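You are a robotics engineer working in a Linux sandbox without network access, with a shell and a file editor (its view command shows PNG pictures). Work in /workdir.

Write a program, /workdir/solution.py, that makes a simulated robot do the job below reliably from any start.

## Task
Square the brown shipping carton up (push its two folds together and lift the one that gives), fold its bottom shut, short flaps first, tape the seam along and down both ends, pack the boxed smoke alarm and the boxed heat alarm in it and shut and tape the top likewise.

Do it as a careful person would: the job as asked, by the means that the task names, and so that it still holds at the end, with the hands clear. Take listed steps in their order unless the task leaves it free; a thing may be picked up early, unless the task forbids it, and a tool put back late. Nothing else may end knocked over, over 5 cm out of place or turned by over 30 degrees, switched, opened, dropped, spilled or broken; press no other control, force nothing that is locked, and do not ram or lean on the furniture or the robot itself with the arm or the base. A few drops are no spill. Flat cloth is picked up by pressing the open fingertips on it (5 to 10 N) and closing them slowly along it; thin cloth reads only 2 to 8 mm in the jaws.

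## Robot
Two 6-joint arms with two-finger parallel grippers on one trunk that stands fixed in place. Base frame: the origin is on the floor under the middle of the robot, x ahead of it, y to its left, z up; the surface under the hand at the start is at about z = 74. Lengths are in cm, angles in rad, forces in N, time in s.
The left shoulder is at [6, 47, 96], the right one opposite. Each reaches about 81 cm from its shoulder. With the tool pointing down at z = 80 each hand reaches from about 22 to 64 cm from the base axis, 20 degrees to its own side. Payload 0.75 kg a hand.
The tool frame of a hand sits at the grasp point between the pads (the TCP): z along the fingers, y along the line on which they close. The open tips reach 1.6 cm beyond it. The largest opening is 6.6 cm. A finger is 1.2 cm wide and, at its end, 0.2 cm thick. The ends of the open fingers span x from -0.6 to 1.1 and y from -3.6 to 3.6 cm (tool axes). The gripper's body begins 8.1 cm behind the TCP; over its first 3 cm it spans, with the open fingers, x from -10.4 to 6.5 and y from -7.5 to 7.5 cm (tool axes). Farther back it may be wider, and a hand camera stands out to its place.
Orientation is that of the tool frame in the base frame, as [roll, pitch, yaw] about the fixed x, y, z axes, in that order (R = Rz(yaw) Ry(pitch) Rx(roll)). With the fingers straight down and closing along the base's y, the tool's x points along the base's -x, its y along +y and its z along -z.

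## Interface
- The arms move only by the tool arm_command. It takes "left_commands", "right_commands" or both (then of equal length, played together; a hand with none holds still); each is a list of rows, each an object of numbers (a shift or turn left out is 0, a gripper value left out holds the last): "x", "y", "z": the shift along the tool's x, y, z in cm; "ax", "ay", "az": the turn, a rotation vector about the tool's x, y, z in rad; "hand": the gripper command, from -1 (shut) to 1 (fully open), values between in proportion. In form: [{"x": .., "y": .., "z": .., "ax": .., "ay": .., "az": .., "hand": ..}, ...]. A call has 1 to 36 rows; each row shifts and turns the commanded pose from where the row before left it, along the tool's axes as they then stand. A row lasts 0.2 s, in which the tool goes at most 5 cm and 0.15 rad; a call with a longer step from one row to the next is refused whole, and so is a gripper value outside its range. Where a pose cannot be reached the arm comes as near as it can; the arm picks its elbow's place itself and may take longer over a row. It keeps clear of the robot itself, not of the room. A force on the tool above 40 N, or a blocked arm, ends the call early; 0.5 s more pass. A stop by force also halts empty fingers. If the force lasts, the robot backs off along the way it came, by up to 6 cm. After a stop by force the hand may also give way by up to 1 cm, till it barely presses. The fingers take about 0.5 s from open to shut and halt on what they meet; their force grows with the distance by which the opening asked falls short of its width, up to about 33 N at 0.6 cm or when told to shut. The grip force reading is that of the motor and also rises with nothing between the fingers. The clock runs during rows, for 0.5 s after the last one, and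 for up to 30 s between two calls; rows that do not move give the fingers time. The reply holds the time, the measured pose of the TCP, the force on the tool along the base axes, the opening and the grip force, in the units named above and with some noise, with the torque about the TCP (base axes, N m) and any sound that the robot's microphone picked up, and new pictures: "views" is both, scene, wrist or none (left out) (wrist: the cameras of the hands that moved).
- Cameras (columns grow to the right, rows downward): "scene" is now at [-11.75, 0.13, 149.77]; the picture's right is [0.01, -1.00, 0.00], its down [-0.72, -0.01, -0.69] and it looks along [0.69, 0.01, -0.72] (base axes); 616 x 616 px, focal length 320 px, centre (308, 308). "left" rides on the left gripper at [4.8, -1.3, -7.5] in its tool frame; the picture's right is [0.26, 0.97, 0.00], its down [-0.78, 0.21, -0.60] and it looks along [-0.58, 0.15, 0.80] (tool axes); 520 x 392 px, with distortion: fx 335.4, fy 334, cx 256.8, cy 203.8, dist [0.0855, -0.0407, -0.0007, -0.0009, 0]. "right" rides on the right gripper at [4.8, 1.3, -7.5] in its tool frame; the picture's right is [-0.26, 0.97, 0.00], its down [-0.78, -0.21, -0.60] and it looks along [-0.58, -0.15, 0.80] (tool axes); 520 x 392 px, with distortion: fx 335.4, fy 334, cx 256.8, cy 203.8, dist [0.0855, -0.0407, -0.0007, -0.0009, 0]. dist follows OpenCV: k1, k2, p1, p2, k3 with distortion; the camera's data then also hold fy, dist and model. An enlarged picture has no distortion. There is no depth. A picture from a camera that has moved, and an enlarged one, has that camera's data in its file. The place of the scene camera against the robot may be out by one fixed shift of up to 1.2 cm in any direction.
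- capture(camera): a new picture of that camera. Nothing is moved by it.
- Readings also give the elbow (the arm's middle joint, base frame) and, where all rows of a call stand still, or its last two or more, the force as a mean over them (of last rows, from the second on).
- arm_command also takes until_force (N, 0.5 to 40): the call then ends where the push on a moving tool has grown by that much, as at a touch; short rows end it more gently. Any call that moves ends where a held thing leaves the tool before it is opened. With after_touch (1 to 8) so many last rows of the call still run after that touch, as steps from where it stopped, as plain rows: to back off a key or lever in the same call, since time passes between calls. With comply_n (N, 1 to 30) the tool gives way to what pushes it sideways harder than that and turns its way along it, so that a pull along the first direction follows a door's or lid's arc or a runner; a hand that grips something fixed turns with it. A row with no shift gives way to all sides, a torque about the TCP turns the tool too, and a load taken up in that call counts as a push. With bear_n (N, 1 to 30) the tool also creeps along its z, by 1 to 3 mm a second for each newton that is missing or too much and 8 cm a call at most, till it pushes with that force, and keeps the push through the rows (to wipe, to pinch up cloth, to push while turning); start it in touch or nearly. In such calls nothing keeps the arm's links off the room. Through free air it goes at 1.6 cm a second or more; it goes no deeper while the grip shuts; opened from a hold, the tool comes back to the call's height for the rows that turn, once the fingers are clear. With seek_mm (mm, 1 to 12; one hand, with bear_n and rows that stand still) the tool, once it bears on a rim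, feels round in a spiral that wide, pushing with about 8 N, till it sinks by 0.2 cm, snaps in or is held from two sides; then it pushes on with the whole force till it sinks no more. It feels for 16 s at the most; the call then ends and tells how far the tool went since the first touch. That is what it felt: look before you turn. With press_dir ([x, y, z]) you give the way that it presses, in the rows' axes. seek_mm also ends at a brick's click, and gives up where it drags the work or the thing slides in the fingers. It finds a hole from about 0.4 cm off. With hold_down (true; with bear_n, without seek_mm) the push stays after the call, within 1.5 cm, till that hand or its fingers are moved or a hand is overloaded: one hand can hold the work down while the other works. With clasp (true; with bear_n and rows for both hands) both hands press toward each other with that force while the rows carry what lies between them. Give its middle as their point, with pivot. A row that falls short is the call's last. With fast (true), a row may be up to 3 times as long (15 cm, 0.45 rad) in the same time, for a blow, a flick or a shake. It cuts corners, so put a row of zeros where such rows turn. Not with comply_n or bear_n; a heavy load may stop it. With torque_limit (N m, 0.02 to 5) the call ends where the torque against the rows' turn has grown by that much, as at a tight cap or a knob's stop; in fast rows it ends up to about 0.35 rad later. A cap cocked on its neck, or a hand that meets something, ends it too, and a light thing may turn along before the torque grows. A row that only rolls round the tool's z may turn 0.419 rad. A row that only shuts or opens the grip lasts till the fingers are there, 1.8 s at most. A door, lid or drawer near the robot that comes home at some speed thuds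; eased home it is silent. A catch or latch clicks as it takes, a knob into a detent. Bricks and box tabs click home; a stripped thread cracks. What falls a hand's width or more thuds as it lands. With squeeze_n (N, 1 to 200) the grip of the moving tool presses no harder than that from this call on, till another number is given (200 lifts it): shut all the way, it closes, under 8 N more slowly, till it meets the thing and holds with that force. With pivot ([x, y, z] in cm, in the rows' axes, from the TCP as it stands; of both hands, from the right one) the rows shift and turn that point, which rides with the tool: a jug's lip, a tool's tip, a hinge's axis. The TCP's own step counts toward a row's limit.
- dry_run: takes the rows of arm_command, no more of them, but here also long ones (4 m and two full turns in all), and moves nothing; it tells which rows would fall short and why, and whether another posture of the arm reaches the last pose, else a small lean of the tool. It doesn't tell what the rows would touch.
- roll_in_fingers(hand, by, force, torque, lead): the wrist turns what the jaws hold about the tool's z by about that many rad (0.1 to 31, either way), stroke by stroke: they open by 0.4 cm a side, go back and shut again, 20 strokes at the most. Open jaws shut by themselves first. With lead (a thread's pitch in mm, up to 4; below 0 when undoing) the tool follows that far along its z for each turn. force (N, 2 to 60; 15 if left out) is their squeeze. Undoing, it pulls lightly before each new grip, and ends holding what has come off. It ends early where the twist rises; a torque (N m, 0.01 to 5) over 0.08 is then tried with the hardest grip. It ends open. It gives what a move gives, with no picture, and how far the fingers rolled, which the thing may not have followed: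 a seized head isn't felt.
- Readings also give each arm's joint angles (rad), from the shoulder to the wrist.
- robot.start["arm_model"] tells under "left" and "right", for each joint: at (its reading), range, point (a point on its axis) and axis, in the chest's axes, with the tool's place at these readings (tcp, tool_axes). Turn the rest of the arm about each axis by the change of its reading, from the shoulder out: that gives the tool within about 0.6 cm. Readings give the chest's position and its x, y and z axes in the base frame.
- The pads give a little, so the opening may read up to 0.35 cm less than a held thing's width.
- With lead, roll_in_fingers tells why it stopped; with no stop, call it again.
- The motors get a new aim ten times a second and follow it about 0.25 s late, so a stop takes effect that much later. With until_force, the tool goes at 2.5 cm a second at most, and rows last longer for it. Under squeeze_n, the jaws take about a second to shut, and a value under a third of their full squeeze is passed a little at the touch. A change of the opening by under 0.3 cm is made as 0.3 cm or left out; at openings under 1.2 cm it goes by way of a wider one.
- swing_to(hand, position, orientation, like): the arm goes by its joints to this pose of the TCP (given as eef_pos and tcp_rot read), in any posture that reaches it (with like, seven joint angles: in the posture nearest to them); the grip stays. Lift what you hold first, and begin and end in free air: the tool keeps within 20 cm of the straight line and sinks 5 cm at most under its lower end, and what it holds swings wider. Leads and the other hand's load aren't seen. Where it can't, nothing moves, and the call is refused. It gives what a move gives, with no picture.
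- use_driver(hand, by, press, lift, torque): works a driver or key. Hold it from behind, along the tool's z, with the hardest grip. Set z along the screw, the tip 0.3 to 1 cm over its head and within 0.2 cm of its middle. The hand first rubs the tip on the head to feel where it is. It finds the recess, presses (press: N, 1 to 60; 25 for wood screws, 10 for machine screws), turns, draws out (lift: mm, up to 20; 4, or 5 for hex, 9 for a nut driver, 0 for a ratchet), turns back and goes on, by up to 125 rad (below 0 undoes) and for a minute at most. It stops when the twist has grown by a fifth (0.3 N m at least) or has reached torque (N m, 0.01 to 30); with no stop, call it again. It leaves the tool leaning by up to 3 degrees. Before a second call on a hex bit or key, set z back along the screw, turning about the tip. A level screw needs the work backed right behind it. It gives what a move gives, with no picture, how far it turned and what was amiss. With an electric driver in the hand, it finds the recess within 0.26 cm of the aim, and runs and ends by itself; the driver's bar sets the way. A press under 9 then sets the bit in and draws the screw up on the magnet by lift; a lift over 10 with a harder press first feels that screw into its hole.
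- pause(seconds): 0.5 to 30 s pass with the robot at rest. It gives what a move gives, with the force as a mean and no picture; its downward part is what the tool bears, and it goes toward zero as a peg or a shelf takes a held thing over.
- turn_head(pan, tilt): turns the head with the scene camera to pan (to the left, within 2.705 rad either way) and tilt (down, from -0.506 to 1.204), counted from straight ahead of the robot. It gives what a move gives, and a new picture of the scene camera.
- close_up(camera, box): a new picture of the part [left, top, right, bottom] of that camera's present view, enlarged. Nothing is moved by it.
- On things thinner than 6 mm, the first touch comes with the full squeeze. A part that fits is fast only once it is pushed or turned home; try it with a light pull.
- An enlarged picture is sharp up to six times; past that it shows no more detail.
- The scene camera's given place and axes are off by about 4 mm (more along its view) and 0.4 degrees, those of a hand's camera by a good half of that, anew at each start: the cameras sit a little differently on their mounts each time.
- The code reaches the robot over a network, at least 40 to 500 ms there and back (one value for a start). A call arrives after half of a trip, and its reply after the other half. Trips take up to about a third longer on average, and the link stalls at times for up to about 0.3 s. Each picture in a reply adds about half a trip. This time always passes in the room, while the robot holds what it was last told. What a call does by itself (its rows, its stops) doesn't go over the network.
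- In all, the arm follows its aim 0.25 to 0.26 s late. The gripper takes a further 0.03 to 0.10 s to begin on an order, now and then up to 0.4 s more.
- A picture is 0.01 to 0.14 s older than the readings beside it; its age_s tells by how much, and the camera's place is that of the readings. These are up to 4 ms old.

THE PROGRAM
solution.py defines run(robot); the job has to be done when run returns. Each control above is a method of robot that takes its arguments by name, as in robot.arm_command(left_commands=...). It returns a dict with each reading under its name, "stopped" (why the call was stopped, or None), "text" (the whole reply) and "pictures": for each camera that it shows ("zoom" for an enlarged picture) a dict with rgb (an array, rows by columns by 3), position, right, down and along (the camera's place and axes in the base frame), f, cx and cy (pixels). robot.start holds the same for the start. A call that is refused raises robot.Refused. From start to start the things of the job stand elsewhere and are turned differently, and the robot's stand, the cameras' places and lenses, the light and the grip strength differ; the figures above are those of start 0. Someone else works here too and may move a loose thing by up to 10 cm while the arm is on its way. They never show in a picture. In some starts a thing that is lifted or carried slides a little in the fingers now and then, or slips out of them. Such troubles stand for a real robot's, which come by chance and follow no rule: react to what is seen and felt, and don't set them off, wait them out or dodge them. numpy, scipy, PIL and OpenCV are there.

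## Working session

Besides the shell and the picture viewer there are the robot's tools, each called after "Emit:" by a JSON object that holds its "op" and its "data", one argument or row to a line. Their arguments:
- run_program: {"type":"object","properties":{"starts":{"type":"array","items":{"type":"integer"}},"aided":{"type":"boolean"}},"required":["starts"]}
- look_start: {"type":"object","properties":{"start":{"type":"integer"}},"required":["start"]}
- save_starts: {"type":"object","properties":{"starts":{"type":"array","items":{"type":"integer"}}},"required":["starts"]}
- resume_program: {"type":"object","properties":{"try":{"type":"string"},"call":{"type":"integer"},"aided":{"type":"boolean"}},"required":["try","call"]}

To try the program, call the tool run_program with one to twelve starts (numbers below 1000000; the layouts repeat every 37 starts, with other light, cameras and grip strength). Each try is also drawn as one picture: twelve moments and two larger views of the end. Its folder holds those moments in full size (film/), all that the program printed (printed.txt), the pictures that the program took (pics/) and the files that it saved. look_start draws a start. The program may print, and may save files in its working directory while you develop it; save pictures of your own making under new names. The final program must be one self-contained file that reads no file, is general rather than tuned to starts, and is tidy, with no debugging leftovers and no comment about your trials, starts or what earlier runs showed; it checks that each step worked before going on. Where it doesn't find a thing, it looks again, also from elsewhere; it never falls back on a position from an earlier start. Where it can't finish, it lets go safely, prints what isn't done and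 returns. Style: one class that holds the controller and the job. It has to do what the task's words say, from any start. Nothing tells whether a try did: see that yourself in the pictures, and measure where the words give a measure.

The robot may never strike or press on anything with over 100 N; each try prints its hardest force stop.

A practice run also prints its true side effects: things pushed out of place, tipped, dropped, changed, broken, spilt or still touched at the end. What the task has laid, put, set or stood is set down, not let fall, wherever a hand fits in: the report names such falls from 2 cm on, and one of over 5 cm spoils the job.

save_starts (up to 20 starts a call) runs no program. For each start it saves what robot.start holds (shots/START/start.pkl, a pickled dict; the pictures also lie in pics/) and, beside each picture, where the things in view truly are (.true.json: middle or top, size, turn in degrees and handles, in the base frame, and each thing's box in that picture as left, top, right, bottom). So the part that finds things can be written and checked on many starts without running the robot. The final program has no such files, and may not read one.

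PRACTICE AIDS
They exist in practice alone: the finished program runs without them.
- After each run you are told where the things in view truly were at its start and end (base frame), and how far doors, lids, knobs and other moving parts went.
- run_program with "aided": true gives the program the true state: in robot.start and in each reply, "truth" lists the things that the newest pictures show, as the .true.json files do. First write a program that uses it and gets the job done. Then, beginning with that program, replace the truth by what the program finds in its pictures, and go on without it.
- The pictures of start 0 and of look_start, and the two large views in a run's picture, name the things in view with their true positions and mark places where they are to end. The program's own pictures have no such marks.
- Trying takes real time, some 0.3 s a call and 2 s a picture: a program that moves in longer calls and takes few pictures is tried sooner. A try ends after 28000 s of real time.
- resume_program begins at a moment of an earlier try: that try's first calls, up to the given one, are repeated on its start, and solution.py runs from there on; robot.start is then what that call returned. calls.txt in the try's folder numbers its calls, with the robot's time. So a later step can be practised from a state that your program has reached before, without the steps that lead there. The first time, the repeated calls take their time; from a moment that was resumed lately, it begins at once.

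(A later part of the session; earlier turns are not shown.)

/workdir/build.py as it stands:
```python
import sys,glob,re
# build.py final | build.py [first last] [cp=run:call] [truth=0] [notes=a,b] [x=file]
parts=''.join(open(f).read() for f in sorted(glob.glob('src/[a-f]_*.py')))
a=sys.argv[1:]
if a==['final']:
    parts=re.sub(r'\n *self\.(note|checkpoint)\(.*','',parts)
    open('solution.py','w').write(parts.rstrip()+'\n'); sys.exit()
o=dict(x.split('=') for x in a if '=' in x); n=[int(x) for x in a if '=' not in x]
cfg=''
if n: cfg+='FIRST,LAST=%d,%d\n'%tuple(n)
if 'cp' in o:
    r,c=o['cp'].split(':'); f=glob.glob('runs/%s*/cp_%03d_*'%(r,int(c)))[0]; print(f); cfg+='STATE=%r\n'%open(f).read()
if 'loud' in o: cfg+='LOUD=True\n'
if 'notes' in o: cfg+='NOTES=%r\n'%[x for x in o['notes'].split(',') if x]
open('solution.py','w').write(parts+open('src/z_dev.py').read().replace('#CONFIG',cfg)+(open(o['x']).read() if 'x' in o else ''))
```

Emit:
{"op": "resume_program", "data": {
  "try": "121_start43",
  "call": 540,
  "aided": true
}}

```text
start 43: the program ran to its end; ended at 1129 s after 37 calls; force stops 0; side effects: none; picture: runs/122_start43/film.png
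truly, at the start (base frame, cm): brown shipping carton middle [36.6, -9.8, 74.2], turned -82.0 degrees; boxed smoke alarm middle [34.6, 13.0, 79.2], turned -4.0 degrees; brown shipping carton inside top [30.9, -10.6, 82.8], turned -82.0 degrees; boxed heat alarm middle [49.8, 16.8, 79.2], turned -153.0 degrees; brown shipping carton left wall middle [36.1, -6.4, 74.9], turned to 2.0 degrees (shut 90.0, open 0.0); brown shipping carton left bottom flap middle [25.9, -7.8, 74.9], turned to 0.0 degrees (shut 90.0, open 0.0); brown shipping carton front bottom flap middle [26.0, -11.3, 74.2], turned to 0.0 degrees (shut 90.0, open 0.0); brown shipping carton left top flap middle [46.2, -4.9, 74.9], turned to 0.0 degrees (shut 90.0, open 0.0); brown shipping carton back bottom flap middle [28.4, -28.2, 75.2], turned to 0.0 degrees (shut 90.0, open 0.0); brown shipping carton front top flap middle [47.1, -8.3, 74.2], turned to 0.0 degrees (shut 90.0, open 0.0); brown shipping carton back wall middle [39.0, -26.7, 75.2], turned to 178.0 degrees (shut 90.0, open 0.0); brown shipping carton back top flap middle [49.5, -25.1, 75.2], turned to 0.0 degrees (shut 90.0, open 0.0)
truly, at the end (base frame, cm): brown shipping carton middle [43.0, -7.8, 80.5], turned -38.0 degrees; boxed smoke alarm middle [41.8, -17.8, 79.9], turned -37.0 degrees; boxed heat alarm middle [32.4, -10.6, 79.9], turned -38.0 degrees; brown shipping carton back top flap middle [35.0, -18.1, 86.8], turned to 89.9 degrees (shut 90.0, open 0.0); brown shipping carton right top flap middle [43.9, -19.5, 86.4], turned to 89.7 degrees (shut 90.0, open 0.0); brown shipping carton back wall middle [32.3, -21.5, 80.5], turned to 90.2 degrees (shut 90.0, open 0.0); red tape gun middle [40.8, -53.5, 76.9], turned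 6.0 degrees; brown shipping carton left top flap middle [31.5, -9.8, 86.4], turned to 89.7 degrees (shut 90.0, open 0.0); brown shipping carton front top flap middle [40.3, -11.2, 86.8], turned to 90.0 degrees (shut 90.0, open 0.0); brown shipping carton right wall middle [47.3, -22.2, 80.5], turned to 89.8 degrees (shut 90.0, open 0.0)
truly, parts that move: brown shipping carton left wall turns from 90 (shut) to 0 (open) degrees: 2 at the start, 2 to 135 on the way, 89.8 at the end; brown shipping carton left bottom flap turns from 90 (shut) to 0 (open) degrees: 0 at the start, 0 to 92.7 on the way, 89.7 at the end; brown shipping carton front bottom flap turns from 90 (shut) to 0 (open) degrees: 0 at the start, -6.5 to 90.3 on the way, 90 at the end; brown shipping carton left top flap turns from 90 (shut) to 0 (open) degrees: 0 at the start, 0 to 96.6 on the way, 89.7 at the end; brown shipping carton back bottom flap turns from 90 (shut) to 0 (open) degrees: 0 at the start, -3.4 to 90.3 on the way, 90 at the end; brown shipping carton front top flap turns from 90 (shut) to 0 (open) degrees: 0 at the start, -8.4 to 90 on the way, 90 at the end; brown shipping carton back wall turns from 90 (shut) to 0 (open) degrees: 178 at the start, 45 to 178 on the way, 90.2 at the end; brown shipping carton back top flap turns from 90 (shut) to 0 (open) degrees: 0 at the start, -8.7 to 90.3 on the way, 89.9 at the end
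408 fallen tape gun (38.3 -59.9 74.0|66) 0.54 0.23  
410 relay 180 0 0 0 0.30  
  return _methods._mean(a, axis=axis, dtype=dtype,
  ret = ret.dtype.type(ret / rcount)
433 fallen tape gun (40.6 -52.7 74.0|26) 0.26 0.92  
438 end  | (37.6 -14.7 80.5|52) wall - B - - - 90 T 90 90 90 90
```

```bash
cd /workdir
python3 build.py notes=x
```

```text
(no output)
```

Emit:
{"op": "run_program", "data": {
  "starts": [37,39,45,49,50,51,52,53,54,55,56,57],
  "aided": true
}}

```text
start 37: the program ran to its end; ended at 1076 s after 540 calls; force stops 0; side effects: none; picture: runs/123_start37/film.png
truly, at the start (base frame, cm): boxed smoke alarm middle [31.4, 16.4, 79.2], turned 143.0 degrees; brown shipping carton inside top [33.3, -10.5, 82.8], turned -90.0 degrees; boxed heat alarm middle [49.1, 19.3, 79.2], turned 123.0 degrees; brown shipping carton left bottom flap middle [28.8, -7.0, 74.9], turned to 0.0 degrees (shut 90.0, open 0.0); brown shipping carton front bottom flap middle [28.4, -10.5, 74.2], turned to 0.0 degrees (shut 90.0, open 0.0); brown shipping carton left wall middle [39.0, -7.0, 74.9], turned to 2.0 degrees (shut 90.0, open 0.0); brown shipping carton back bottom flap middle [28.4, -27.5, 75.2], turned to 0.0 degrees (shut 90.0, open 0.0); brown shipping carton back wall middle [39.0, -27.5, 75.2], turned to 178.0 degrees (shut 90.0, open 0.0); brown shipping carton left top flap middle [49.2, -7.0, 74.9], turned to 0.0 degrees (shut 90.0, open 0.0); brown shipping carton front top flap middle [49.6, -10.5, 74.2], turned to 0.0 degrees (shut 90.0, open 0.0); brown shipping carton back top flap middle [49.6, -27.5, 75.2], turned to 0.0 degrees (shut 90.0, open 0.0)
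truly, at the end (base frame, cm): brown shipping carton middle [43.8, -8.3, 80.5], turned -41.0 degrees; brown shipping carton back top flap middle [35.3, -18.1, 86.8], turned to 90.1 degrees (shut 90.0, open 0.0); brown shipping carton right top flap middle [44.0, -20.0, 86.4], turned to 89.9 degrees (shut 90.0, open 0.0); brown shipping carton back wall middle [32.4, -21.4, 80.5], turned to 90.2 degrees (shut 90.0, open 0.0); brown shipping carton front top flap middle [41.0, -11.5, 86.8], turned to 89.8 degrees (shut 90.0, open 0.0); brown shipping carton left top flap middle [32.2, -9.6, 86.4], turned to 89.9 degrees (shut 90.0, open 0.0); brown shipping carton right wall middle [47.3, -22.9, 80.5], turned to 89.8 degrees (shut 90.0, open 0.0); red tape gun middle [43.9, -54.2, 76.9], turned 0.0 degrees
truly, parts that move: brown shipping carton left bottom flap turns from 90 (shut) to 0 (open) degrees: 0 at the start, 0 to 98.8 on the way, 89.7 at the end; brown shipping carton front bottom flap turns from 90 (shut) to 0 (open) degrees: 0 at the start, -4.2 to 90.3 on the way, 90 at the end; brown shipping carton left wall turns from 90 (shut) to 0 (open) degrees: 2 at the start, 2 to 134.3 on the way, 89.8 at the end; brown shipping carton back bottom flap turns from 90 (shut) to 0 (open) degrees: 0 at the start, -8.1 to 90.3 on the way, 90 at the end; brown shipping carton back wall turns from 90 (shut) to 0 (open) degrees: 178 at the start, 45.7 to 178 on the way, 90.2 at the end; brown shipping carton left top flap turns from 90 (shut) to 0 (open) degrees: 0 at the start, 0 to 97.8 on the way, 89.9 at the end; brown shipping carton front top flap turns from 90 (shut) to 0 (open) degrees: 0 at the start, -11.6 to 89.8 on the way, 89.8 at the end; brown shipping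 carton back top flap turns from 90 (shut) to 0 (open) degrees: 0 at the start, -8.2 to 90.3 on the way, 90.1 at the end
442 retry tape the tape did not stick to the far end wall  | (38.0 -14.6 80.5|49) wall 90 B 90 - 90 90 T 90 90 90 90 gun x 1.0 tilt 97
540 end  | (38.1 -14.8 80.5|49) wall - B - - - 90 T 90 90 90 90

start 39: the program ran to its end; ended at 893 s after 480 calls; force stops 0; side effects: none; picture: runs/123_start39/film.png
truly, at the start (base frame, cm): boxed smoke alarm middle [37.1, 12.1, 79.2], turned 104.0 degrees; brown shipping carton inside top [35.3, -12.4, 82.8], turned -94.0 degrees; boxed heat alarm middle [48.4, 7.0, 79.2], turned 112.0 degrees; brown shipping carton front bottom flap middle [30.4, -12.1, 74.2], turned to 0.0 degrees (shut 90.0, open 0.0); brown shipping carton left bottom flap middle [31.0, -8.6, 74.9], turned to 0.0 degrees (shut 90.0, open 0.0); brown shipping carton back bottom flap middle [29.1, -29.0, 75.2], turned to 0.0 degrees (shut 90.0, open 0.0); brown shipping carton left wall middle [41.2, -9.4, 74.9], turned to 2.0 degrees (shut 90.0, open 0.0); brown shipping carton back wall middle [39.7, -29.8, 75.2], turned to 178.0 degrees (shut 90.0, open 0.0); brown shipping carton left top flap middle [51.5, -10.1, 74.9], turned to 0.0 degrees (shut 90.0, open 0.0); brown shipping carton front top flap middle [51.6, -13.6, 74.2], turned to 0.0 degrees (shut 90.0, open 0.0); brown shipping carton back top flap middle [50.3, -30.6, 75.2], turned to 0.0 degrees (shut 90.0, open 0.0)
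truly, at the end (base frame, cm): brown shipping carton middle [43.1, -8.2, 80.5], turned -43.0 degrees; brown shipping carton back top flap middle [34.2, -17.8, 86.8], turned to 90.2 degrees (shut 90.0, open 0.0); brown shipping carton right top flap middle [42.9, -20.0, 86.4], turned to 90.0 degrees (shut 90.0, open 0.0); brown shipping carton back wall middle [31.2, -21.0, 80.5], turned to 90.2 degrees (shut 90.0, open 0.0); brown shipping carton right wall middle [46.1, -22.9, 80.5], turned to 89.8 degrees (shut 90.0, open 0.0); brown shipping carton front top flap middle [40.1, -11.4, 86.8], turned to 90.2 degrees (shut 90.0, open 0.0); brown shipping carton left top flap middle [31.4, -9.3, 86.4], turned to 90.0 degrees (shut 90.0, open 0.0)
truly, parts that move: brown shipping carton front bottom flap turns from 90 (shut) to 0 (open) degrees: 0 at the start, -2.8 to 90.3 on the way, 90 at the end; brown shipping carton left bottom flap turns from 90 (shut) to 0 (open) degrees: 0 at the start, 0 to 103.8 on the way, 89.7 at the end; brown shipping carton back bottom flap turns from 90 (shut) to 0 (open) degrees: 0 at the start, -7.5 to 90.3 on the way, 90 at the end; brown shipping carton left wall turns from 90 (shut) to 0 (open) degrees: 2 at the start, 2 to 135 on the way, 89.8 at the end; brown shipping carton back wall turns from 90 (shut) to 0 (open) degrees: 178 at the start, 45 to 178 on the way, 90.2 at the end; brown shipping carton left top flap turns from 90 (shut) to 0 (open) degrees: 0 at the start, -0.2 to 97.9 on the way, 90 at the end; brown shipping carton front top flap turns from 90 (shut) to 0 (open) degrees: 0 at the start, -10.7 to 90.3 on the way, 90.2 at the end; brown shipping carton back top flap turns from 90 (shut) to 0 (open) degrees: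 0 at the start, -7.2 to 90.3 on the way, 90.2 at the end
480 end  | (37.1 -14.6 80.5|47) wall - B - - - 90 T 90 90 90 90

start 45: the program ran to its end; ended at 817 s after 460 calls; force stops 0; side effects: none; picture: runs/123_start45/film.png
truly, at the start (base frame, cm): brown shipping carton middle [43.1, -10.9, 74.2], turned -87.0 degrees; boxed smoke alarm middle [37.8, 15.8, 79.2], turned 49.0 degrees; brown shipping carton inside top [37.4, -11.1, 82.8], turned -87.0 degrees; boxed heat alarm middle [59.3, 13.3, 79.2], turned 152.0 degrees; brown shipping carton left bottom flap middle [32.7, -7.9, 74.9], turned to 0.0 degrees (shut 90.0, open 0.0); brown shipping carton front bottom flap middle [32.5, -11.4, 74.2], turned to 0.0 degrees (shut 90.0, open 0.0); brown shipping carton back bottom flap middle [33.4, -28.4, 75.2], turned to 0.0 degrees (shut 90.0, open 0.0); brown shipping carton left wall middle [42.9, -7.4, 74.9], turned to 2.0 degrees (shut 90.0, open 0.0); brown shipping carton back wall middle [44.0, -27.8, 75.2], turned to 178.0 degrees (shut 90.0, open 0.0); brown shipping carton left top flap middle [53.2, -6.8, 74.9], turned to 0.0 degrees (shut 90.0, open 0.0); brown shipping carton front top flap middle [53.7, -10.3, 74.2], turned to 0.0 degrees (shut 90.0, open 0.0); brown shipping carton back top flap middle [54.6, -27.3, 75.2], turned to 0.0 degrees (shut 90.0, open 0.0); carton leaflet middle [71.0, -19.4, 87.3], turned -94.0 degrees
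truly, at the end (base frame, cm): brown shipping carton middle [43.6, -7.7, 80.5], turned -40.0 degrees; boxed smoke alarm middle [42.7, -17.6, 79.9], turned -38.0 degrees; boxed heat alarm middle [34.0, -10.3, 79.9], turned 142.0 degrees; brown shipping carton back top flap middle [35.4, -17.9, 86.8], turned to 89.9 degrees (shut 90.0, open 0.0); brown shipping carton right top flap middle [44.1, -19.6, 86.4], turned to 89.7 degrees (shut 90.0, open 0.0); brown shipping carton back wall middle [32.6, -21.2, 80.5], turned to 91.3 degrees (shut 90.0, open 0.0); brown shipping carton front top flap middle [40.8, -11.0, 86.8], turned to 90.0 degrees (shut 90.0, open 0.0); brown shipping carton right wall middle [47.4, -22.4, 80.5], turned to 88.7 degrees (shut 90.0, open 0.0); brown shipping carton left top flap middle [32.2, -9.3, 86.4], turned to 89.7 degrees (shut 90.0, open 0.0); red tape gun middle [43.1, -53.6, 76.9], turned 6.0 degrees
truly, parts that move: brown shipping carton left bottom flap turns from 90 (shut) to 0 (open) degrees: 0 at the start, 0 to 99.7 on the way, 89.7 at the end; brown shipping carton front bottom flap turns from 90 (shut) to 0 (open) degrees: 0 at the start, -4.5 to 90.3 on the way, 90 at the end; brown shipping carton back bottom flap turns from 90 (shut) to 0 (open) degrees: 0 at the start, -2.9 to 90.3 on the way, 90 at the end; brown shipping carton left wall turns from 90 (shut) to 0 (open) degrees: 2 at the start, 2 to 135 on the way, 88.7 at the end; brown shipping carton back wall turns from 90 (shut) to 0 (open) degrees: 178 at the start, 45 to 178 on the way, 91.3 at the end; brown shipping carton left top flap turns from 90 (shut) to 0 (open) degrees: 0 at the start, 0 to 97.9 on the way, 89.7 at the end; brown shipping carton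 front top flap turns from 90 (shut) to 0 (open) degrees: 0 at the start, -7 to 90 on the way, 90 at the end; brown shipping carton back top flap turns from 90 (shut) to 0 (open) degrees: 0 at the start, -8.9 to 90.3 on the way, 89.9 at the end
460 end  | (38.1 -14.4 80.5|49) wall - B - - - 90 T 90 90 90 90

start 49: the program ran to its end; ended at 847 s after 464 calls; force stops 0; side effects: none; picture: runs/123_start49/film.png
truly, at the start (base frame, cm): brown shipping carton middle [38.1, -1.3, 74.2], turned -72.0 degrees; boxed smoke alarm middle [32.3, 28.4, 79.2], turned 97.0 degrees; brown shipping carton inside top [32.7, -3.1, 82.8], turned -72.0 degrees; boxed heat alarm middle [46.7, 20.5, 79.2], turned 4.0 degrees; brown shipping carton left bottom flap middle [27.3, -1.2, 74.9], turned to 0.0 degrees (shut 90.0, open 0.0); brown shipping carton front bottom flap middle [28.0, -4.6, 74.2], turned to 0.0 degrees (shut 90.0, open 0.0); brown shipping carton left wall middle [37.0, 2.0, 74.9], turned to 2.0 degrees (shut 90.0, open 0.0); brown shipping carton back bottom flap middle [33.2, -20.8, 75.2], turned to 0.0 degrees (shut 90.0, open 0.0); brown shipping carton back wall middle [43.4, -17.5, 75.2], turned to 178.0 degrees (shut 90.0, open 0.0); brown shipping carton left top flap middle [46.7, 5.2, 74.9], turned to 0.0 degrees (shut 90.0, open 0.0); brown shipping carton front top flap middle [48.2, 2.0, 74.2], turned to 0.0 degrees (shut 90.0, open 0.0); brown shipping carton back top flap middle [53.5, -14.2, 75.2], turned to 0.0 degrees (shut 90.0, open 0.0)
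truly, at the end (base frame, cm): brown shipping carton middle [43.9, -8.4, 80.5], turned -43.0 degrees; boxed smoke alarm middle [41.7, -18.1, 79.9], turned -44.0 degrees; boxed heat alarm middle [33.8, -10.6, 80.0], turned 137.0 degrees; brown shipping carton back top flap middle [35.1, -17.9, 86.9], turned to 89.9 degrees (shut 90.0, open 0.0); brown shipping carton right top flap middle [43.8, -20.1, 86.5], turned to 89.8 degrees (shut 90.0, open 0.0); brown shipping carton back wall middle [32.1, -21.1, 80.6], turned to 90.2 degrees (shut 90.0, open 0.0); brown shipping carton right wall middle [46.9, -23.1, 80.5], turned to 89.8 degrees (shut 90.0, open 0.0); brown shipping carton front top flap middle [41.0, -11.5, 86.8], turned to 90.1 degrees (shut 90.0, open 0.0); brown shipping carton left top flap middle [32.3, -9.4, 86.5], turned to 89.8 degrees (shut 90.0, open 0.0); red tape gun middle [48.4, -43.2, 76.9], turned 10.0 degrees
truly, parts that move: brown shipping carton left bottom flap turns from 90 (shut) to 0 (open) degrees: 0 at the start, 0 to 102.4 on the way, 89.7 at the end; brown shipping carton front bottom flap turns from 90 (shut) to 0 (open) degrees: 0 at the start, -2.1 to 90.3 on the way, 89.7 at the end; brown shipping carton left wall turns from 90 (shut) to 0 (open) degrees: 2 at the start, 2 to 135 on the way, 89.8 at the end; brown shipping carton back bottom flap turns from 90 (shut) to 0 (open) degrees: 0 at the start, -5.4 to 90.3 on the way, 89.7 at the end; brown shipping carton back wall turns from 90 (shut) to 0 (open) degrees: 178 at the start, 45 to 178 on the way, 90.2 at the end; brown shipping carton left top flap turns from 90 (shut) to 0 (open) degrees: 0 at the start, 0 to 97.9 on the way, 89.8 at the end; brown shipping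 carton front top flap turns from 90 (shut) to 0 (open) degrees: 0 at the start, -9.6 to 90.3 on the way, 90.1 at the end; brown shipping carton back top flap turns from 90 (shut) to 0 (open) degrees: 0 at the start, -5.2 to 90.3 on the way, 89.9 at the end
464 end  | (38.0 -14.8 80.5|47) wall - B - - - 90 T 90 90 90 90

start 50: the program ran to its end; ended at 994 s after 460 calls; force stops 0; side effects: none; picture: runs/123_start50/film.png
truly, at the start (base frame, cm): brown shipping carton middle [40.8, -7.0, 74.2], turned -70.0 degrees; boxed smoke alarm middle [39.9, 18.9, 79.2], turned -73.0 degrees; brown shipping carton inside top [35.4, -8.9, 82.8], turned -70.0 degrees; boxed heat alarm middle [56.2, 23.4, 79.2], turned 139.0 degrees; brown shipping carton left bottom flap middle [29.9, -7.1, 74.9], turned to 0.0 degrees (shut 90.0, open 0.0); brown shipping carton front bottom flap middle [30.7, -10.6, 74.2], turned to 0.0 degrees (shut 90.0, open 0.0); brown shipping carton left wall middle [39.6, -3.7, 74.9], turned to 2.0 degrees (shut 90.0, open 0.0); brown shipping carton back bottom flap middle [36.4, -26.6, 75.2], turned to 0.0 degrees (shut 90.0, open 0.0); brown shipping carton back wall middle [46.5, -23.0, 75.2], turned to 178.0 degrees (shut 90.0, open 0.0); brown shipping carton left top flap middle [49.2, -0.3, 74.9], turned to 0.0 degrees (shut 90.0, open 0.0); brown shipping carton front top flap middle [50.8, -3.5, 74.2], turned to 0.0 degrees (shut 90.0, open 0.0); brown shipping carton back top flap middle [56.5, -19.5, 75.2], turned to 0.0 degrees (shut 90.0, open 0.0); red tape gun middle [42.4, -43.8, 76.9], turned 5.0 degrees; carton leaflet middle [74.7, -10.7, 87.3], turned -87.0 degrees
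truly, at the end (base frame, cm): brown shipping carton middle [43.6, -8.1, 80.5], turned -44.0 degrees; boxed smoke alarm middle [41.6, -17.8, 79.9], turned 139.0 degrees; boxed heat alarm middle [33.5, -10.1, 79.9], turned 138.0 degrees; brown shipping carton back top flap middle [34.5, -17.5, 86.8], turned to 90.1 degrees (shut 90.0, open 0.0); brown shipping carton right top flap middle [43.2, -19.8, 86.4], turned to 90.0 degrees (shut 90.0, open 0.0); brown shipping carton back wall middle [31.5, -20.6, 80.5], turned to 90.2 degrees (shut 90.0, open 0.0); red tape gun middle [43.2, -42.8, 76.9], turned 13.0 degrees; brown shipping carton right wall middle [46.3, -22.8, 80.5], turned to 89.8 degrees (shut 90.0, open 0.0); brown shipping carton front top flap middle [40.6, -11.2, 86.8], turned to 90.3 degrees (shut 90.0, open 0.0); brown shipping carton left top flap middle [31.9, -8.9, 86.4], turned to 90.0 degrees (shut 90.0, open 0.0)
truly, parts that move: brown shipping carton left bottom flap turns from 90 (shut) to 0 (open) degrees: 0 at the start, 0 to 104.8 on the way, 89.7 at the end; brown shipping carton front bottom flap turns from 90 (shut) to 0 (open) degrees: 0 at the start, -2.6 to 90.3 on the way, 90 at the end; brown shipping carton left wall turns from 90 (shut) to 0 (open) degrees: 2 at the start, 2 to 135 on the way, 89.8 at the end; brown shipping carton back bottom flap turns from 90 (shut) to 0 (open) degrees: 0 at the start, -2.2 to 90.3 on the way, 90 at the end; brown shipping carton back wall turns from 90 (shut) to 0 (open) degrees: 178 at the start, 45 to 178 on the way, 90.2 at the end; brown shipping carton left top flap turns from 90 (shut) to 0 (open) degrees: 0 at the start, 0 to 97.9 on the way, 90 at the end; brown shipping carton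 front top flap turns from 90 (shut) to 0 (open) degrees: 0 at the start, -5.9 to 90.3 on the way, 90.3 at the end; brown shipping carton back top flap turns from 90 (shut) to 0 (open) degrees: 0 at the start, -6.3 to 90.3 on the way, 90.1 at the end
460 end  | (37.5 -14.4 80.5|46) wall - B - - - 90 T 90 90 90 90

start 51: the program ran to its end; ended at 910 s after 469 calls; force stops 0; side effects: none; picture: runs/123_start51/film.png
truly, at the start (base frame, cm): boxed smoke alarm middle [47.3, -0.1, 79.2], turned 152.0 degrees; brown shipping carton inside top [41.7, -20.9, 82.8], turned -114.0 degrees; boxed heat alarm middle [54.2, 11.0, 79.2], turned 1.0 degrees; brown shipping carton left bottom flap middle [39.0, -15.9, 74.9], turned to 0.0 degrees (shut 90.0, open 0.0); brown shipping carton front bottom flap middle [37.2, -18.9, 74.2], turned to 0.0 degrees (shut 90.0, open 0.0); brown shipping carton back bottom flap middle [30.3, -34.4, 75.2], turned to 0.0 degrees (shut 90.0, open 0.0); brown shipping carton back wall middle [39.9, -38.8, 75.2], turned to 178.0 degrees (shut 90.0, open 0.0); brown shipping carton left wall middle [48.4, -20.1, 74.9], turned to 2.0 degrees (shut 90.0, open 0.0); brown shipping carton back top flap middle [49.6, -43.1, 75.2], turned to 0.0 degrees (shut 90.0, open 0.0); brown shipping carton front top flap middle [56.6, -27.6, 74.2], turned to 0.0 degrees (shut 90.0, open 0.0); brown shipping carton left top flap middle [57.7, -24.3, 74.9], turned to 0.0 degrees (shut 90.0, open 0.0)
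truly, at the end (base frame, cm): brown shipping carton middle [43.7, -7.1, 80.5], turned -37.0 degrees; boxed smoke alarm middle [42.5, -17.3, 79.9], turned 144.0 degrees; brown shipping carton inside top [38.5, -14.1, 74.8], turned -37.0 degrees; boxed heat alarm middle [33.2, -10.2, 79.9], turned -35.0 degrees; brown shipping carton back top flap middle [35.9, -17.6, 86.8], turned to 90.0 degrees (shut 90.0, open 0.0); brown shipping carton right top flap middle [44.8, -18.8, 86.4], turned to 89.7 degrees (shut 90.0, open 0.0); brown shipping carton back wall middle [33.3, -21.1, 80.5], turned to 90.2 degrees (shut 90.0, open 0.0); brown shipping carton left top flap middle [32.2, -9.4, 86.4], turned to 89.7 degrees (shut 90.0, open 0.0); brown shipping carton front top flap middle [41.1, -10.6, 86.8], turned to 90.0 degrees (shut 90.0, open 0.0); brown shipping carton right wall middle [48.2, -21.4, 80.5], turned to 89.8 degrees (shut 90.0, open 0.0)
truly, parts that move: brown shipping carton left bottom flap turns from 90 (shut) to 0 (open) degrees: 0 at the start, 0 to 101.8 on the way, 89.7 at the end; brown shipping carton front bottom flap turns from 90 (shut) to 0 (open) degrees: 0 at the start, -3.9 to 90.3 on the way, 90 at the end; brown shipping carton back bottom flap turns from 90 (shut) to 0 (open) degrees: 0 at the start, -4.5 to 90.2 on the way, 90 at the end; brown shipping carton back wall turns from 90 (shut) to 0 (open) degrees: 178 at the start, 45.9 to 178 on the way, 90.2 at the end; brown shipping carton left wall turns from 90 (shut) to 0 (open) degrees: 2 at the start, 2 to 134.1 on the way, 89.8 at the end; brown shipping carton back top flap turns from 90 (shut) to 0 (open) degrees: 0 at the start, -8.4 to 90.3 on the way, 90 at the end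; brown shipping carton front top flap turns from 90 (shut) to 0 (open) degrees: 0 at the start, -8 to 90 on the way, 90 at the end; brown shipping carton left top flap turns from 90 (shut) to 0 (open) degrees: 0 at the start, 0 to 97.9 on the way, 89.7 at the end
469 end  | (38.5 -14.1 80.5|53) wall - B - - - 90 T 90 90 90 90

start 52: the program ran to its end; ended at 975 s after 453 calls; force stops 0; side effects: none; picture: runs/123_start52/film.png
truly, at the start (base frame, cm): brown shipping carton middle [42.2, -13.5, 74.2], turned -95.0 degrees; boxed smoke alarm middle [35.0, 18.5, 79.2], turned -89.0 degrees; brown shipping carton inside top [36.5, -13.0, 82.8], turned -95.0 degrees; boxed heat alarm middle [52.0, 17.8, 79.2], turned -13.0 degrees; brown shipping carton left wall middle [42.5, -10.0, 74.9], turned to 2.0 degrees (shut 90.0, open 0.0); brown shipping carton front bottom flap middle [31.6, -12.5, 74.2], turned to 0.0 degrees (shut 90.0, open 0.0); brown shipping carton left bottom flap middle [32.3, -9.1, 74.9], turned to 0.0 degrees (shut 90.0, open 0.0); brown shipping carton back wall middle [40.6, -30.5, 75.2], turned to 178.0 degrees (shut 90.0, open 0.0); brown shipping carton back bottom flap middle [30.0, -29.4, 75.2], turned to 0.0 degrees (shut 90.0, open 0.0); brown shipping carton front top flap middle [52.8, -14.5, 74.2], turned to 0.0 degrees (shut 90.0, open 0.0); brown shipping carton left top flap middle [52.7, -11.0, 74.9], turned to 0.0 degrees (shut 90.0, open 0.0); brown shipping carton back top flap middle [51.2, -31.5, 75.2], turned to 0.0 degrees (shut 90.0, open 0.0); carton leaflet middle [72.9, -21.8, 87.3], turned -92.0 degrees; red tape gun middle [42.4, -53.8, 76.9], turned 5.0 degrees
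truly, at the end (base frame, cm): brown shipping carton middle [43.5, -8.2, 80.5], turned -42.0 degrees; boxed smoke alarm middle [42.1, -18.2, 79.9], turned 137.0 degrees; boxed heat alarm middle [34.0, -10.7, 79.9], turned 136.0 degrees; brown shipping carton back top flap middle [34.8, -18.0, 86.8], turned to 90.2 degrees (shut 90.0, open 0.0); brown shipping carton right top flap middle [43.6, -19.9, 86.4], turned to 90.0 degrees (shut 90.0, open 0.0); brown shipping carton back wall middle [32.0, -21.2, 80.5], turned to 90.1 degrees (shut 90.0, open 0.0); brown shipping carton right wall middle [46.9, -22.8, 80.5], turned to 89.9 degrees (shut 90.0, open 0.0); brown shipping carton front top flap middle [40.6, -11.5, 86.8], turned to 90.3 degrees (shut 90.0, open 0.0); brown shipping carton left top flap middle [31.9, -9.5, 86.4], turned to 90.0 degrees (shut 90.0, open 0.0); red tape gun middle [43.2, -54.1, 76.9], turned 3.0 degrees
truly, parts that move: brown shipping carton left wall turns from 90 (shut) to 0 (open) degrees: 2 at the start, 2 to 135 on the way, 89.9 at the end; brown shipping carton front bottom flap turns from 90 (shut) to 0 (open) degrees: 0 at the start, -5.7 to 90.3 on the way, 90 at the end; brown shipping carton left bottom flap turns from 90 (shut) to 0 (open) degrees: 0 at the start, 0 to 105 on the way, 89.7 at the end; brown shipping carton back wall turns from 90 (shut) to 0 (open) degrees: 178 at the start, 45 to 178 on the way, 90.1 at the end; brown shipping carton back bottom flap turns from 90 (shut) to 0 (open) degrees: 0 at the start, -5 to 90.3 on the way, 90 at the end; brown shipping carton front top flap turns from 90 (shut) to 0 (open) degrees: 0 at the start, -9.9 to 90.3 on the way, 90.3 at the end; brown shipping carton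 left top flap turns from 90 (shut) to 0 (open) degrees: 0 at the start, 0 to 98 on the way, 90 at the end; brown shipping carton back top flap turns from 90 (shut) to 0 (open) degrees: 0 at the start, -7.4 to 90.3 on the way, 90.2 at the end
453 end  | (37.8 -14.7 80.5|49) wall - B - - - 90 T 90 90 90 90

start 53: the program ran to its end; ended at 866 s after 481 calls; force stops 0; side effects: none; picture: runs/123_start53/film.png
truly, at the start (base frame, cm): brown shipping carton middle [31.1, -21.2, 74.2], turned -83.0 degrees; boxed smoke alarm middle [31.4, 2.4, 79.2], turned -2.0 degrees; brown shipping carton inside top [25.5, -22.0, 82.8], turned -83.0 degrees; boxed heat alarm middle [49.2, 7.4, 79.2], turned -175.0 degrees; brown shipping carton left wall middle [30.7, -17.7, 74.9], turned to 2.0 degrees (shut 90.0, open 0.0); brown shipping carton back wall middle [33.3, -38.1, 75.2], turned to 178.0 degrees (shut 90.0, open 0.0); brown shipping carton left top flap middle [40.8, -16.4, 74.9], turned to 0.0 degrees (shut 90.0, open 0.0); brown shipping carton left bottom flap middle [20.5, -19.1, 74.9], turned to 0.0 degrees (shut 90.0, open 0.0); brown shipping carton back bottom flap middle [22.8, -39.4, 75.2], turned to 0.0 degrees (shut 90.0, open 0.0); brown shipping carton back top flap middle [43.9, -36.7, 75.2], turned to 0.0 degrees (shut 90.0, open 0.0); brown shipping carton front top flap middle [41.7, -19.8, 74.2], turned to 0.0 degrees (shut 90.0, open 0.0)
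truly, at the end (base frame, cm): brown shipping carton middle [43.5, -7.4, 80.5], turned -42.0 degrees; boxed smoke alarm middle [41.7, -17.5, 79.9], turned -45.0 degrees; brown shipping carton inside top [37.7, -13.9, 74.8], turned -42.0 degrees; boxed heat alarm middle [33.5, -9.9, 79.9], turned -45.0 degrees; brown shipping carton back top flap middle [34.9, -17.2, 86.8], turned to 90.0 degrees (shut 90.0, open 0.0); brown shipping carton right top flap middle [43.6, -19.2, 86.4], turned to 89.8 degrees (shut 90.0, open 0.0); brown shipping carton back wall middle [32.0, -20.4, 80.5], turned to 90.3 degrees (shut 90.0, open 0.0); brown shipping carton front top flap middle [40.6, -10.6, 86.8], turned to 90.1 degrees (shut 90.0, open 0.0); brown shipping carton right wall middle [46.8, -22.0, 80.5], turned to 89.7 degrees (shut 90.0, open 0.0); brown shipping carton left top flap middle [31.9, -8.7, 86.4], turned to 89.8 degrees (shut 90.0, open 0.0); red tape gun middle [38.0, -64.1, 76.9], turned 3.0 degrees
truly, parts that move: brown shipping carton left wall turns from 90 (shut) to 0 (open) degrees: 2 at the start, 2 to 134.5 on the way, 89.7 at the end; brown shipping carton back wall turns from 90 (shut) to 0 (open) degrees: 178 at the start, 45.5 to 178 on the way, 90.3 at the end; brown shipping carton left top flap turns from 90 (shut) to 0 (open) degrees: 0 at the start, 0 to 96.9 on the way, 89.8 at the end; brown shipping carton left bottom flap turns from 90 (shut) to 0 (open) degrees: 0 at the start, 0 to 100.4 on the way, 89.8 at the end; brown shipping carton back bottom flap turns from 90 (shut) to 0 (open) degrees: 0 at the start, -5.3 to 90.3 on the way, 90 at the end; brown shipping carton back top flap turns from 90 (shut) to 0 (open) degrees: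 0 at the start, -7 to 90.3 on the way, 90 at the end; brown shipping carton front top flap turns from 90 (shut) to 0 (open) degrees: 0 at the start, -10.3 to 90.1 on the way, 90.1 at the end; brown shipping carton front bottom flap turns from 90 (shut) to 0 (open) degrees: 0 at the start, -2.9 to 90.3 on the way, 90 at the end
481 end  | (37.8 -13.9 80.5|48) wall - B - - - 90 T 90 90 90 90

start 54: the program ran to its end; ended at 935 s after 460 calls; force stops 0; side effects: none; picture: runs/123_start54/film.png
truly, at the start (base frame, cm): brown shipping carton middle [38.0, -15.0, 74.2], turned -77.0 degrees; boxed smoke alarm middle [39.9, 11.9, 79.2], turned 75.0 degrees; brown shipping carton inside top [32.5, -16.3, 82.8], turned -77.0 degrees; boxed heat alarm middle [52.1, 14.0, 79.2], turned -132.0 degrees; brown shipping carton left bottom flap middle [27.3, -13.9, 74.9], turned to 0.0 degrees (shut 90.0, open 0.0); brown shipping carton left wall middle [37.3, -11.6, 74.9], turned to 2.0 degrees (shut 90.0, open 0.0); brown shipping carton front bottom flap middle [27.7, -17.4, 74.2], turned to 0.0 degrees (shut 90.0, open 0.0); brown shipping carton left top flap middle [47.2, -9.3, 74.9], turned to 0.0 degrees (shut 90.0, open 0.0); brown shipping carton front top flap middle [48.4, -12.6, 74.2], turned to 0.0 degrees (shut 90.0, open 0.0); brown shipping carton back bottom flap middle [31.5, -34.0, 75.2], turned to 0.0 degrees (shut 90.0, open 0.0); brown shipping carton back wall middle [41.9, -31.6, 75.2], turned to 178.0 degrees (shut 90.0, open 0.0); brown shipping carton back top flap middle [52.2, -29.2, 75.2], turned to 0.0 degrees (shut 90.0, open 0.0)
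truly, at the end (base frame, cm): brown shipping carton middle [43.4, -7.6, 80.5], turned -42.0 degrees; boxed smoke alarm middle [41.9, -17.9, 79.9], turned -40.0 degrees; brown shipping carton inside top [37.6, -14.1, 74.8], turned -42.0 degrees; boxed heat alarm middle [33.3, -10.5, 79.9], turned -40.0 degrees; brown shipping carton back top flap middle [34.9, -17.6, 86.8], turned to 89.8 degrees (shut 90.0, open 0.0); brown shipping carton right top flap middle [43.5, -19.5, 86.4], turned to 89.7 degrees (shut 90.0, open 0.0); brown shipping carton back wall middle [32.0, -20.8, 80.5], turned to 91.2 degrees (shut 90.0, open 0.0); brown shipping carton front top flap middle [40.5, -10.8, 86.8], turned to 89.7 degrees (shut 90.0, open 0.0); brown shipping carton right wall middle [46.8, -22.3, 80.5], turned to 88.8 degrees (shut 90.0, open 0.0); brown shipping carton left top flap middle [31.9, -8.9, 86.4], turned to 89.7 degrees (shut 90.0, open 0.0); red tape gun middle [43.0, -53.6, 76.9], turned 6.0 degrees
truly, parts that move: brown shipping carton left bottom flap turns from 90 (shut) to 0 (open) degrees: 0 at the start, 0 to 102 on the way, 89.7 at the end; brown shipping carton left wall turns from 90 (shut) to 0 (open) degrees: 2 at the start, 2 to 134.7 on the way, 88.8 at the end; brown shipping carton front bottom flap turns from 90 (shut) to 0 (open) degrees: 0 at the start, -4.2 to 90.3 on the way, 90 at the end; brown shipping carton left top flap turns from 90 (shut) to 0 (open) degrees: 0 at the start, 0 to 97.7 on the way, 89.7 at the end; brown shipping carton front top flap turns from 90 (shut) to 0 (open) degrees: 0 at the start, -7.8 to 90 on the way, 89.7 at the end; brown shipping carton back bottom flap turns from 90 (shut) to 0 (open) degrees: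 0 at the start, -3.7 to 90.2 on the way, 90 at the end; brown shipping carton back wall turns from 90 (shut) to 0 (open) degrees: 178 at the start, 45.3 to 178 on the way, 91.2 at the end; brown shipping carton back top flap turns from 90 (shut) to 0 (open) degrees: 0 at the start, -8.3 to 90.3 on the way, 89.8 at the end
460 end  | (37.7 -14.2 80.5|48) wall - B - - - 90 T 90 90 90 90

start 55: the program ran to its end; ended at 286 s after 200 calls; force stops 0; side effects: shipper right is still touched; shipper front bottom is still touched; sh smoke is still touched; sh heat is still touched; picture: runs/123_start55/film.png
truly, at the start (base frame, cm): brown shipping carton middle [44.0, -5.5, 74.2], turned -90.0 degrees; boxed smoke alarm middle [48.3, 14.7, 79.2], turned -145.0 degrees; brown shipping carton inside top [38.3, -5.5, 82.8], turned -90.0 degrees; boxed heat alarm middle [48.6, 25.2, 79.2], turned 161.0 degrees; brown shipping carton left bottom flap middle [33.8, -2.0, 74.9], turned to 0.0 degrees (shut 90.0, open 0.0); brown shipping carton front bottom flap middle [33.4, -5.5, 74.2], turned to 0.0 degrees (shut 90.0, open 0.0); brown shipping carton back bottom flap middle [33.4, -22.5, 75.2], turned to 0.0 degrees (shut 90.0, open 0.0); brown shipping carton left wall middle [44.0, -2.0, 74.9], turned to 2.0 degrees (shut 90.0, open 0.0); brown shipping carton back wall middle [44.0, -22.5, 75.2], turned to 178.0 degrees (shut 90.0, open 0.0); brown shipping carton left top flap middle [54.2, -2.0, 74.9], turned to 0.0 degrees (shut 90.0, open 0.0); brown shipping carton front top flap middle [54.6, -5.5, 74.2], turned to 0.0 degrees (shut 90.0, open 0.0); brown shipping carton back top flap middle [54.6, -22.5, 75.2], turned to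 0.0 degrees (shut 90.0, open 0.0)
truly, at the end (base frame, cm): brown shipping carton middle [32.2, -47.2, 85.8], turned -95.0 degrees; boxed smoke alarm middle [-6.2, -2.6, 88.5], turned -86.0 degrees; boxed heat alarm middle [7.1, -2.3, 88.5], turned 94.0 degrees; brown shipping carton right wall middle [31.4, -47.3, 103.3], turned to 65.9 degrees (shut 90.0, open 0.0); brown shipping carton back wall middle [31.5, -36.2, 99.1], turned to 114.1 degrees (shut 90.0, open 0.0); brown shipping carton right bottom flap middle [21.2, -47.4, 102.8], turned to -0.0 degrees (shut 90.0, open 0.0); brown shipping carton right top flap middle [41.6, -47.2, 103.7], turned to -0.0 degrees (shut 90.0, open 0.0); brown shipping carton back bottom flap middle [20.9, -36.3, 98.7], turned to 0.0 degrees (shut 90.0, open 0.0); brown shipping carton back top flap middle [42.1, -36.1, 99.6], turned to 0.0 degrees (shut 90.0, open 0.0); brown shipping carton front bottom flap middle [21.6, -47.3, 85.3], turned to 0.1 degrees (shut 90.0, open 0.0); brown shipping carton left wall middle [32.3, -36.1, 81.7], turned to 65.9 degrees (shut 90.0, open 0.0); brown shipping carton left bottom flap middle [22.1, -36.2, 81.2], turned to 0.2 degrees (shut 90.0, open 0.0); brown shipping carton left top flap middle [42.5, -36.0, 82.1], turned to -0.0 degrees (shut 90.0, open 0.0)
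truly, parts that move: brown shipping carton left bottom flap turns from 90 (shut) to 0 (open) degrees: 0 at the start, -0.3 to 1.3 on the way, 0.2 at the end; brown shipping carton front bottom flap turns from 90 (shut) to 0 (open) degrees: 0 at the start, 0 to 0.1 on the way, 0.1 at the end; brown shipping carton back bottom flap turns from 90 (shut) to 0 (open) degrees: 0 at the start, 0 to 0 on the way, 0 at the end; brown shipping carton left wall turns from 90 (shut) to 0 (open) degrees: 2 at the start, 2 to 135 on the way, 65.9 at the end; brown shipping carton back wall turns from 90 (shut) to 0 (open) degrees: 178 at the start, 45 to 178 on the way, 114.1 at the end; brown shipping carton left top flap turns from 90 (shut) to 0 (open) degrees: 0 at the start, 0 to 0 on the way, -0 at the end; brown shipping carton front top flap turns from 90 (shut) to 0 (open) degrees: 0 at the start, 0 to 1.4 on the way, 1.1 at the end; brown shipping carton back top flap turns from 90 (shut) to 0 (open) degrees: 0 at the start, 0 to 0 on the way, 0 at the end
137 retry square_up the carton did not stay square  |  [ 31.3 -30.7  84.4] [ 29.8 -34.  100.7] wall 74 B -0 -0 0 0 T 0 -0 1 0
146 retry square_up the tape gun was not found  |  [ 31.7 -32.2  83.8] [ 30.3 -34.5 100.3] wall 75 B -0 -0 0 0 T 0 -0 1 0
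155 retry square_up the tape gun was not found  |  [ 31.9 -33.2  83.5] [ 30.6 -34.8 100. ] wall 75 B 0 -0 0 0 T -0 -0 1 0
164 retry square_up the tape gun was not found  |  [ 32. -34.  83.] [ 30.9 -35.1  99.8] wall 73 B 1 -0 0 0 T -0 -0 1 0
173 retry square_up the tape gun was not found  |  [ 32.  -34.8  82.5] [ 31.1 -35.5  99.5] wall 70 B 1 -0 0 0 T -0 -0 1 0
182 retry square_up the tape gun was not found  |  [ 32.  -35.5  82. ] [ 31.3 -35.9  99.3] wall 68 B 0 -0 0 0 T -0 -0 1 0
191 retry square_up the tape gun was not found  |  [ 32.2 -35.9  81.8] [ 31.4 -36.1  99.2] wall 66 B 0 -0 0 0 T -0 -0 1 0
FAILED Trouble('the tape gun was not found') ['<lambda>:1675', 'persist:745', 'square_up:1200', 'lay_out:1095', 'find_gun:885', 'find:849']
200 failed  |  [ 32.3 -36.1  81.7] [ 31.5 -36.2  99.1] wall 66 B 0 -0 0 0 T -0 -0 1 0

start 56: the program ran to its end; ended at 928 s after 477 calls; force stops 0; side effects: none; picture: runs/123_start56/film.png
truly, at the start (base frame, cm): boxed smoke alarm middle [38.0, 12.6, 79.2], turned 178.0 degrees; brown shipping carton inside top [33.9, -9.4, 82.8], turned -92.0 degrees; boxed heat alarm middle [60.6, 11.9, 79.2], turned 23.0 degrees; brown shipping carton front bottom flap middle [29.0, -9.2, 74.2], turned to 0.0 degrees (shut 90.0, open 0.0); brown shipping carton left bottom flap middle [29.5, -5.7, 74.9], turned to 0.0 degrees (shut 90.0, open 0.0); brown shipping carton back bottom flap middle [28.3, -26.2, 75.2], turned to 0.0 degrees (shut 90.0, open 0.0); brown shipping carton left wall middle [39.8, -6.1, 74.9], turned to 2.0 degrees (shut 90.0, open 0.0); brown shipping carton back wall middle [38.9, -26.6, 75.2], turned to 178.0 degrees (shut 90.0, open 0.0); brown shipping carton front top flap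 middle [50.2, -10.0, 74.2], turned to 0.0 degrees (shut 90.0, open 0.0); brown shipping carton left top flap middle [50.0, -6.5, 74.9], turned to 0.0 degrees (shut 90.0, open 0.0); brown shipping carton back top flap middle [49.6, -27.0, 75.2], turned to 0.0 degrees (shut 90.0, open 0.0); carton leaflet middle [69.6, -18.1, 87.3], turned -82.0 degrees
truly, at the end (base frame, cm): brown shipping carton middle [44.0, -7.6, 80.5], turned -40.0 degrees; brown shipping carton back top flap middle [35.7, -17.7, 86.8], turned to 90.1 degrees (shut 90.0, open 0.0); brown shipping carton right top flap middle [44.5, -19.3, 86.4], turned to 90.0 degrees (shut 90.0, open 0.0); brown shipping carton back wall middle [32.9, -21.0, 80.5], turned to 90.2 degrees (shut 90.0, open 0.0); brown shipping carton front top flap middle [41.2, -10.9, 86.8], turned to 90.2 degrees (shut 90.0, open 0.0); brown shipping carton left top flap middle [32.4, -9.3, 86.4], turned to 90.0 degrees (shut 90.0, open 0.0); brown shipping carton right wall middle [47.8, -22.1, 80.5], turned to 89.8 degrees (shut 90.0, open 0.0); red tape gun middle [43.3, -53.8, 76.9], turned 3.0 degrees
truly, parts that move: brown shipping carton front bottom flap turns from 90 (shut) to 0 (open) degrees: 0 at the start, -3.8 to 90.3 on the way, 90 at the end; brown shipping carton left bottom flap turns from 90 (shut) to 0 (open) degrees: 0 at the start, 0 to 100 on the way, 89.7 at the end; brown shipping carton back bottom flap turns from 90 (shut) to 0 (open) degrees: 0 at the start, -4.5 to 90.3 on the way, 90 at the end; brown shipping carton left wall turns from 90 (shut) to 0 (open) degrees: 2 at the start, 2 to 135 on the way, 89.8 at the end; brown shipping carton back wall turns from 90 (shut) to 0 (open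) degrees: 178 at the start, 45 to 178 on the way, 90.2 at the end; brown shipping carton front top flap turns from 90 (shut) to 0 (open) degrees: 0 at the start, -9.4 to 90.3 on the way, 90.2 at the end; brown shipping carton left top flap turns from 90 (shut) to 0 (open) degrees: 0 at the start, 0 to 97.9 on the way, 90 at the end; brown shipping carton back top flap turns from 90 (shut) to 0 (open) degrees: 0 at the start, -8 to 90.3 on the way, 90.1 at the end
477 end  | (38.5 -14.3 80.5|50) wall - B - - - 90 T 90 90 90 90

start 57: the program ran to its end; ended at 844 s after 469 calls; force stops 0; side effects: none; picture: runs/123_start57/film.png
truly, at the start (base frame, cm): boxed smoke alarm middle [39.4, 6.1, 79.2], turned 48.0 degrees; brown shipping carton inside top [40.2, -20.3, 82.8], turned -98.0 degrees; boxed heat alarm middle [57.9, 4.8, 79.2], turned 152.0 degrees; brown shipping carton left bottom flap middle [36.2, -16.2, 74.9], turned to 0.0 degrees (shut 90.0, open 0.0); brown shipping carton front bottom flap middle [35.3, -19.6, 74.2], turned to 0.0 degrees (shut 90.0, open 0.0); brown shipping carton back bottom flap middle [33.0, -36.5, 75.2], turned to 0.0 degrees (shut 90.0, open 0.0); brown shipping carton left wall middle [46.3, -17.6, 74.9], turned to 2.0 degrees (shut 90.0, open 0.0); brown shipping carton back wall middle [43.5, -37.9, 75.2], turned to 178.0 degrees (shut 90.0, open 0.0)
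truly, at the end (base frame, cm): brown shipping carton middle [42.7, -7.3, 80.5], turned -41.0 degrees; brown shipping carton back top flap middle [34.2, -17.3, 86.8], turned to 90.1 degrees (shut 90.0, open 0.0); brown shipping carton right top flap middle [43.1, -19.0, 86.4], turned to 89.9 degrees (shut 90.0, open 0.0); brown shipping carton back wall middle [31.4, -20.5, 80.5], turned to 90.1 degrees (shut 90.0, open 0.0); brown shipping carton front top flap middle [39.9, -10.6, 86.8], turned to 90.2 degrees (shut 90.0, open 0.0); brown shipping carton right wall middle [46.3, -21.9, 80.5], turned to 89.9 degrees (shut 90.0, open 0.0); brown shipping carton left top flap middle [31.1, -8.8, 86.4], turned to 89.9 degrees (shut 90.0, open 0.0)
truly, parts that move: brown shipping carton left bottom flap turns from 90 (shut) to 0 (open) degrees: 0 at the start, 0 to 100.4 on the way, 89.7 at the end; brown shipping carton front bottom flap turns from 90 (shut) to 0 (open) degrees: 0 at the start, -4.7 to 90.3 on the way, 90 at the end; brown shipping carton back bottom flap turns from 90 (shut) to 0 (open) degrees: 0 at the start, -2.6 to 90.3 on the way, 90 at the end; brown shipping carton left wall turns from 90 (shut) to 0 (open) degrees: 2 at the start, 2 to 135 on the way, 89.9 at the end; brown shipping carton back wall turns from 90 (shut) to 0 (open) degrees: 178 at the start, 45 to 178 on the way, 90.1 at the end; brown shipping carton back top flap turns from 90 (shut) to 0 (open) degrees: 0 at the start, -8 to 90.3 on the way, 90.1 at the end; brown shipping carton front top flap turns from 90 (shut) to 0 (open) degrees: 0 at the start, -6.3 to 90.2 on the way, 90.2 at the end; brown shipping carton left top flap turns from 90 (shut) to 0 (open) degrees: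 0 at the start, 0 to 97.8 on the way, 89.9 at the end
469 end  | (37.0 -13.9 80.5|49) wall - B - - - 90 T 90 90 90 90
```

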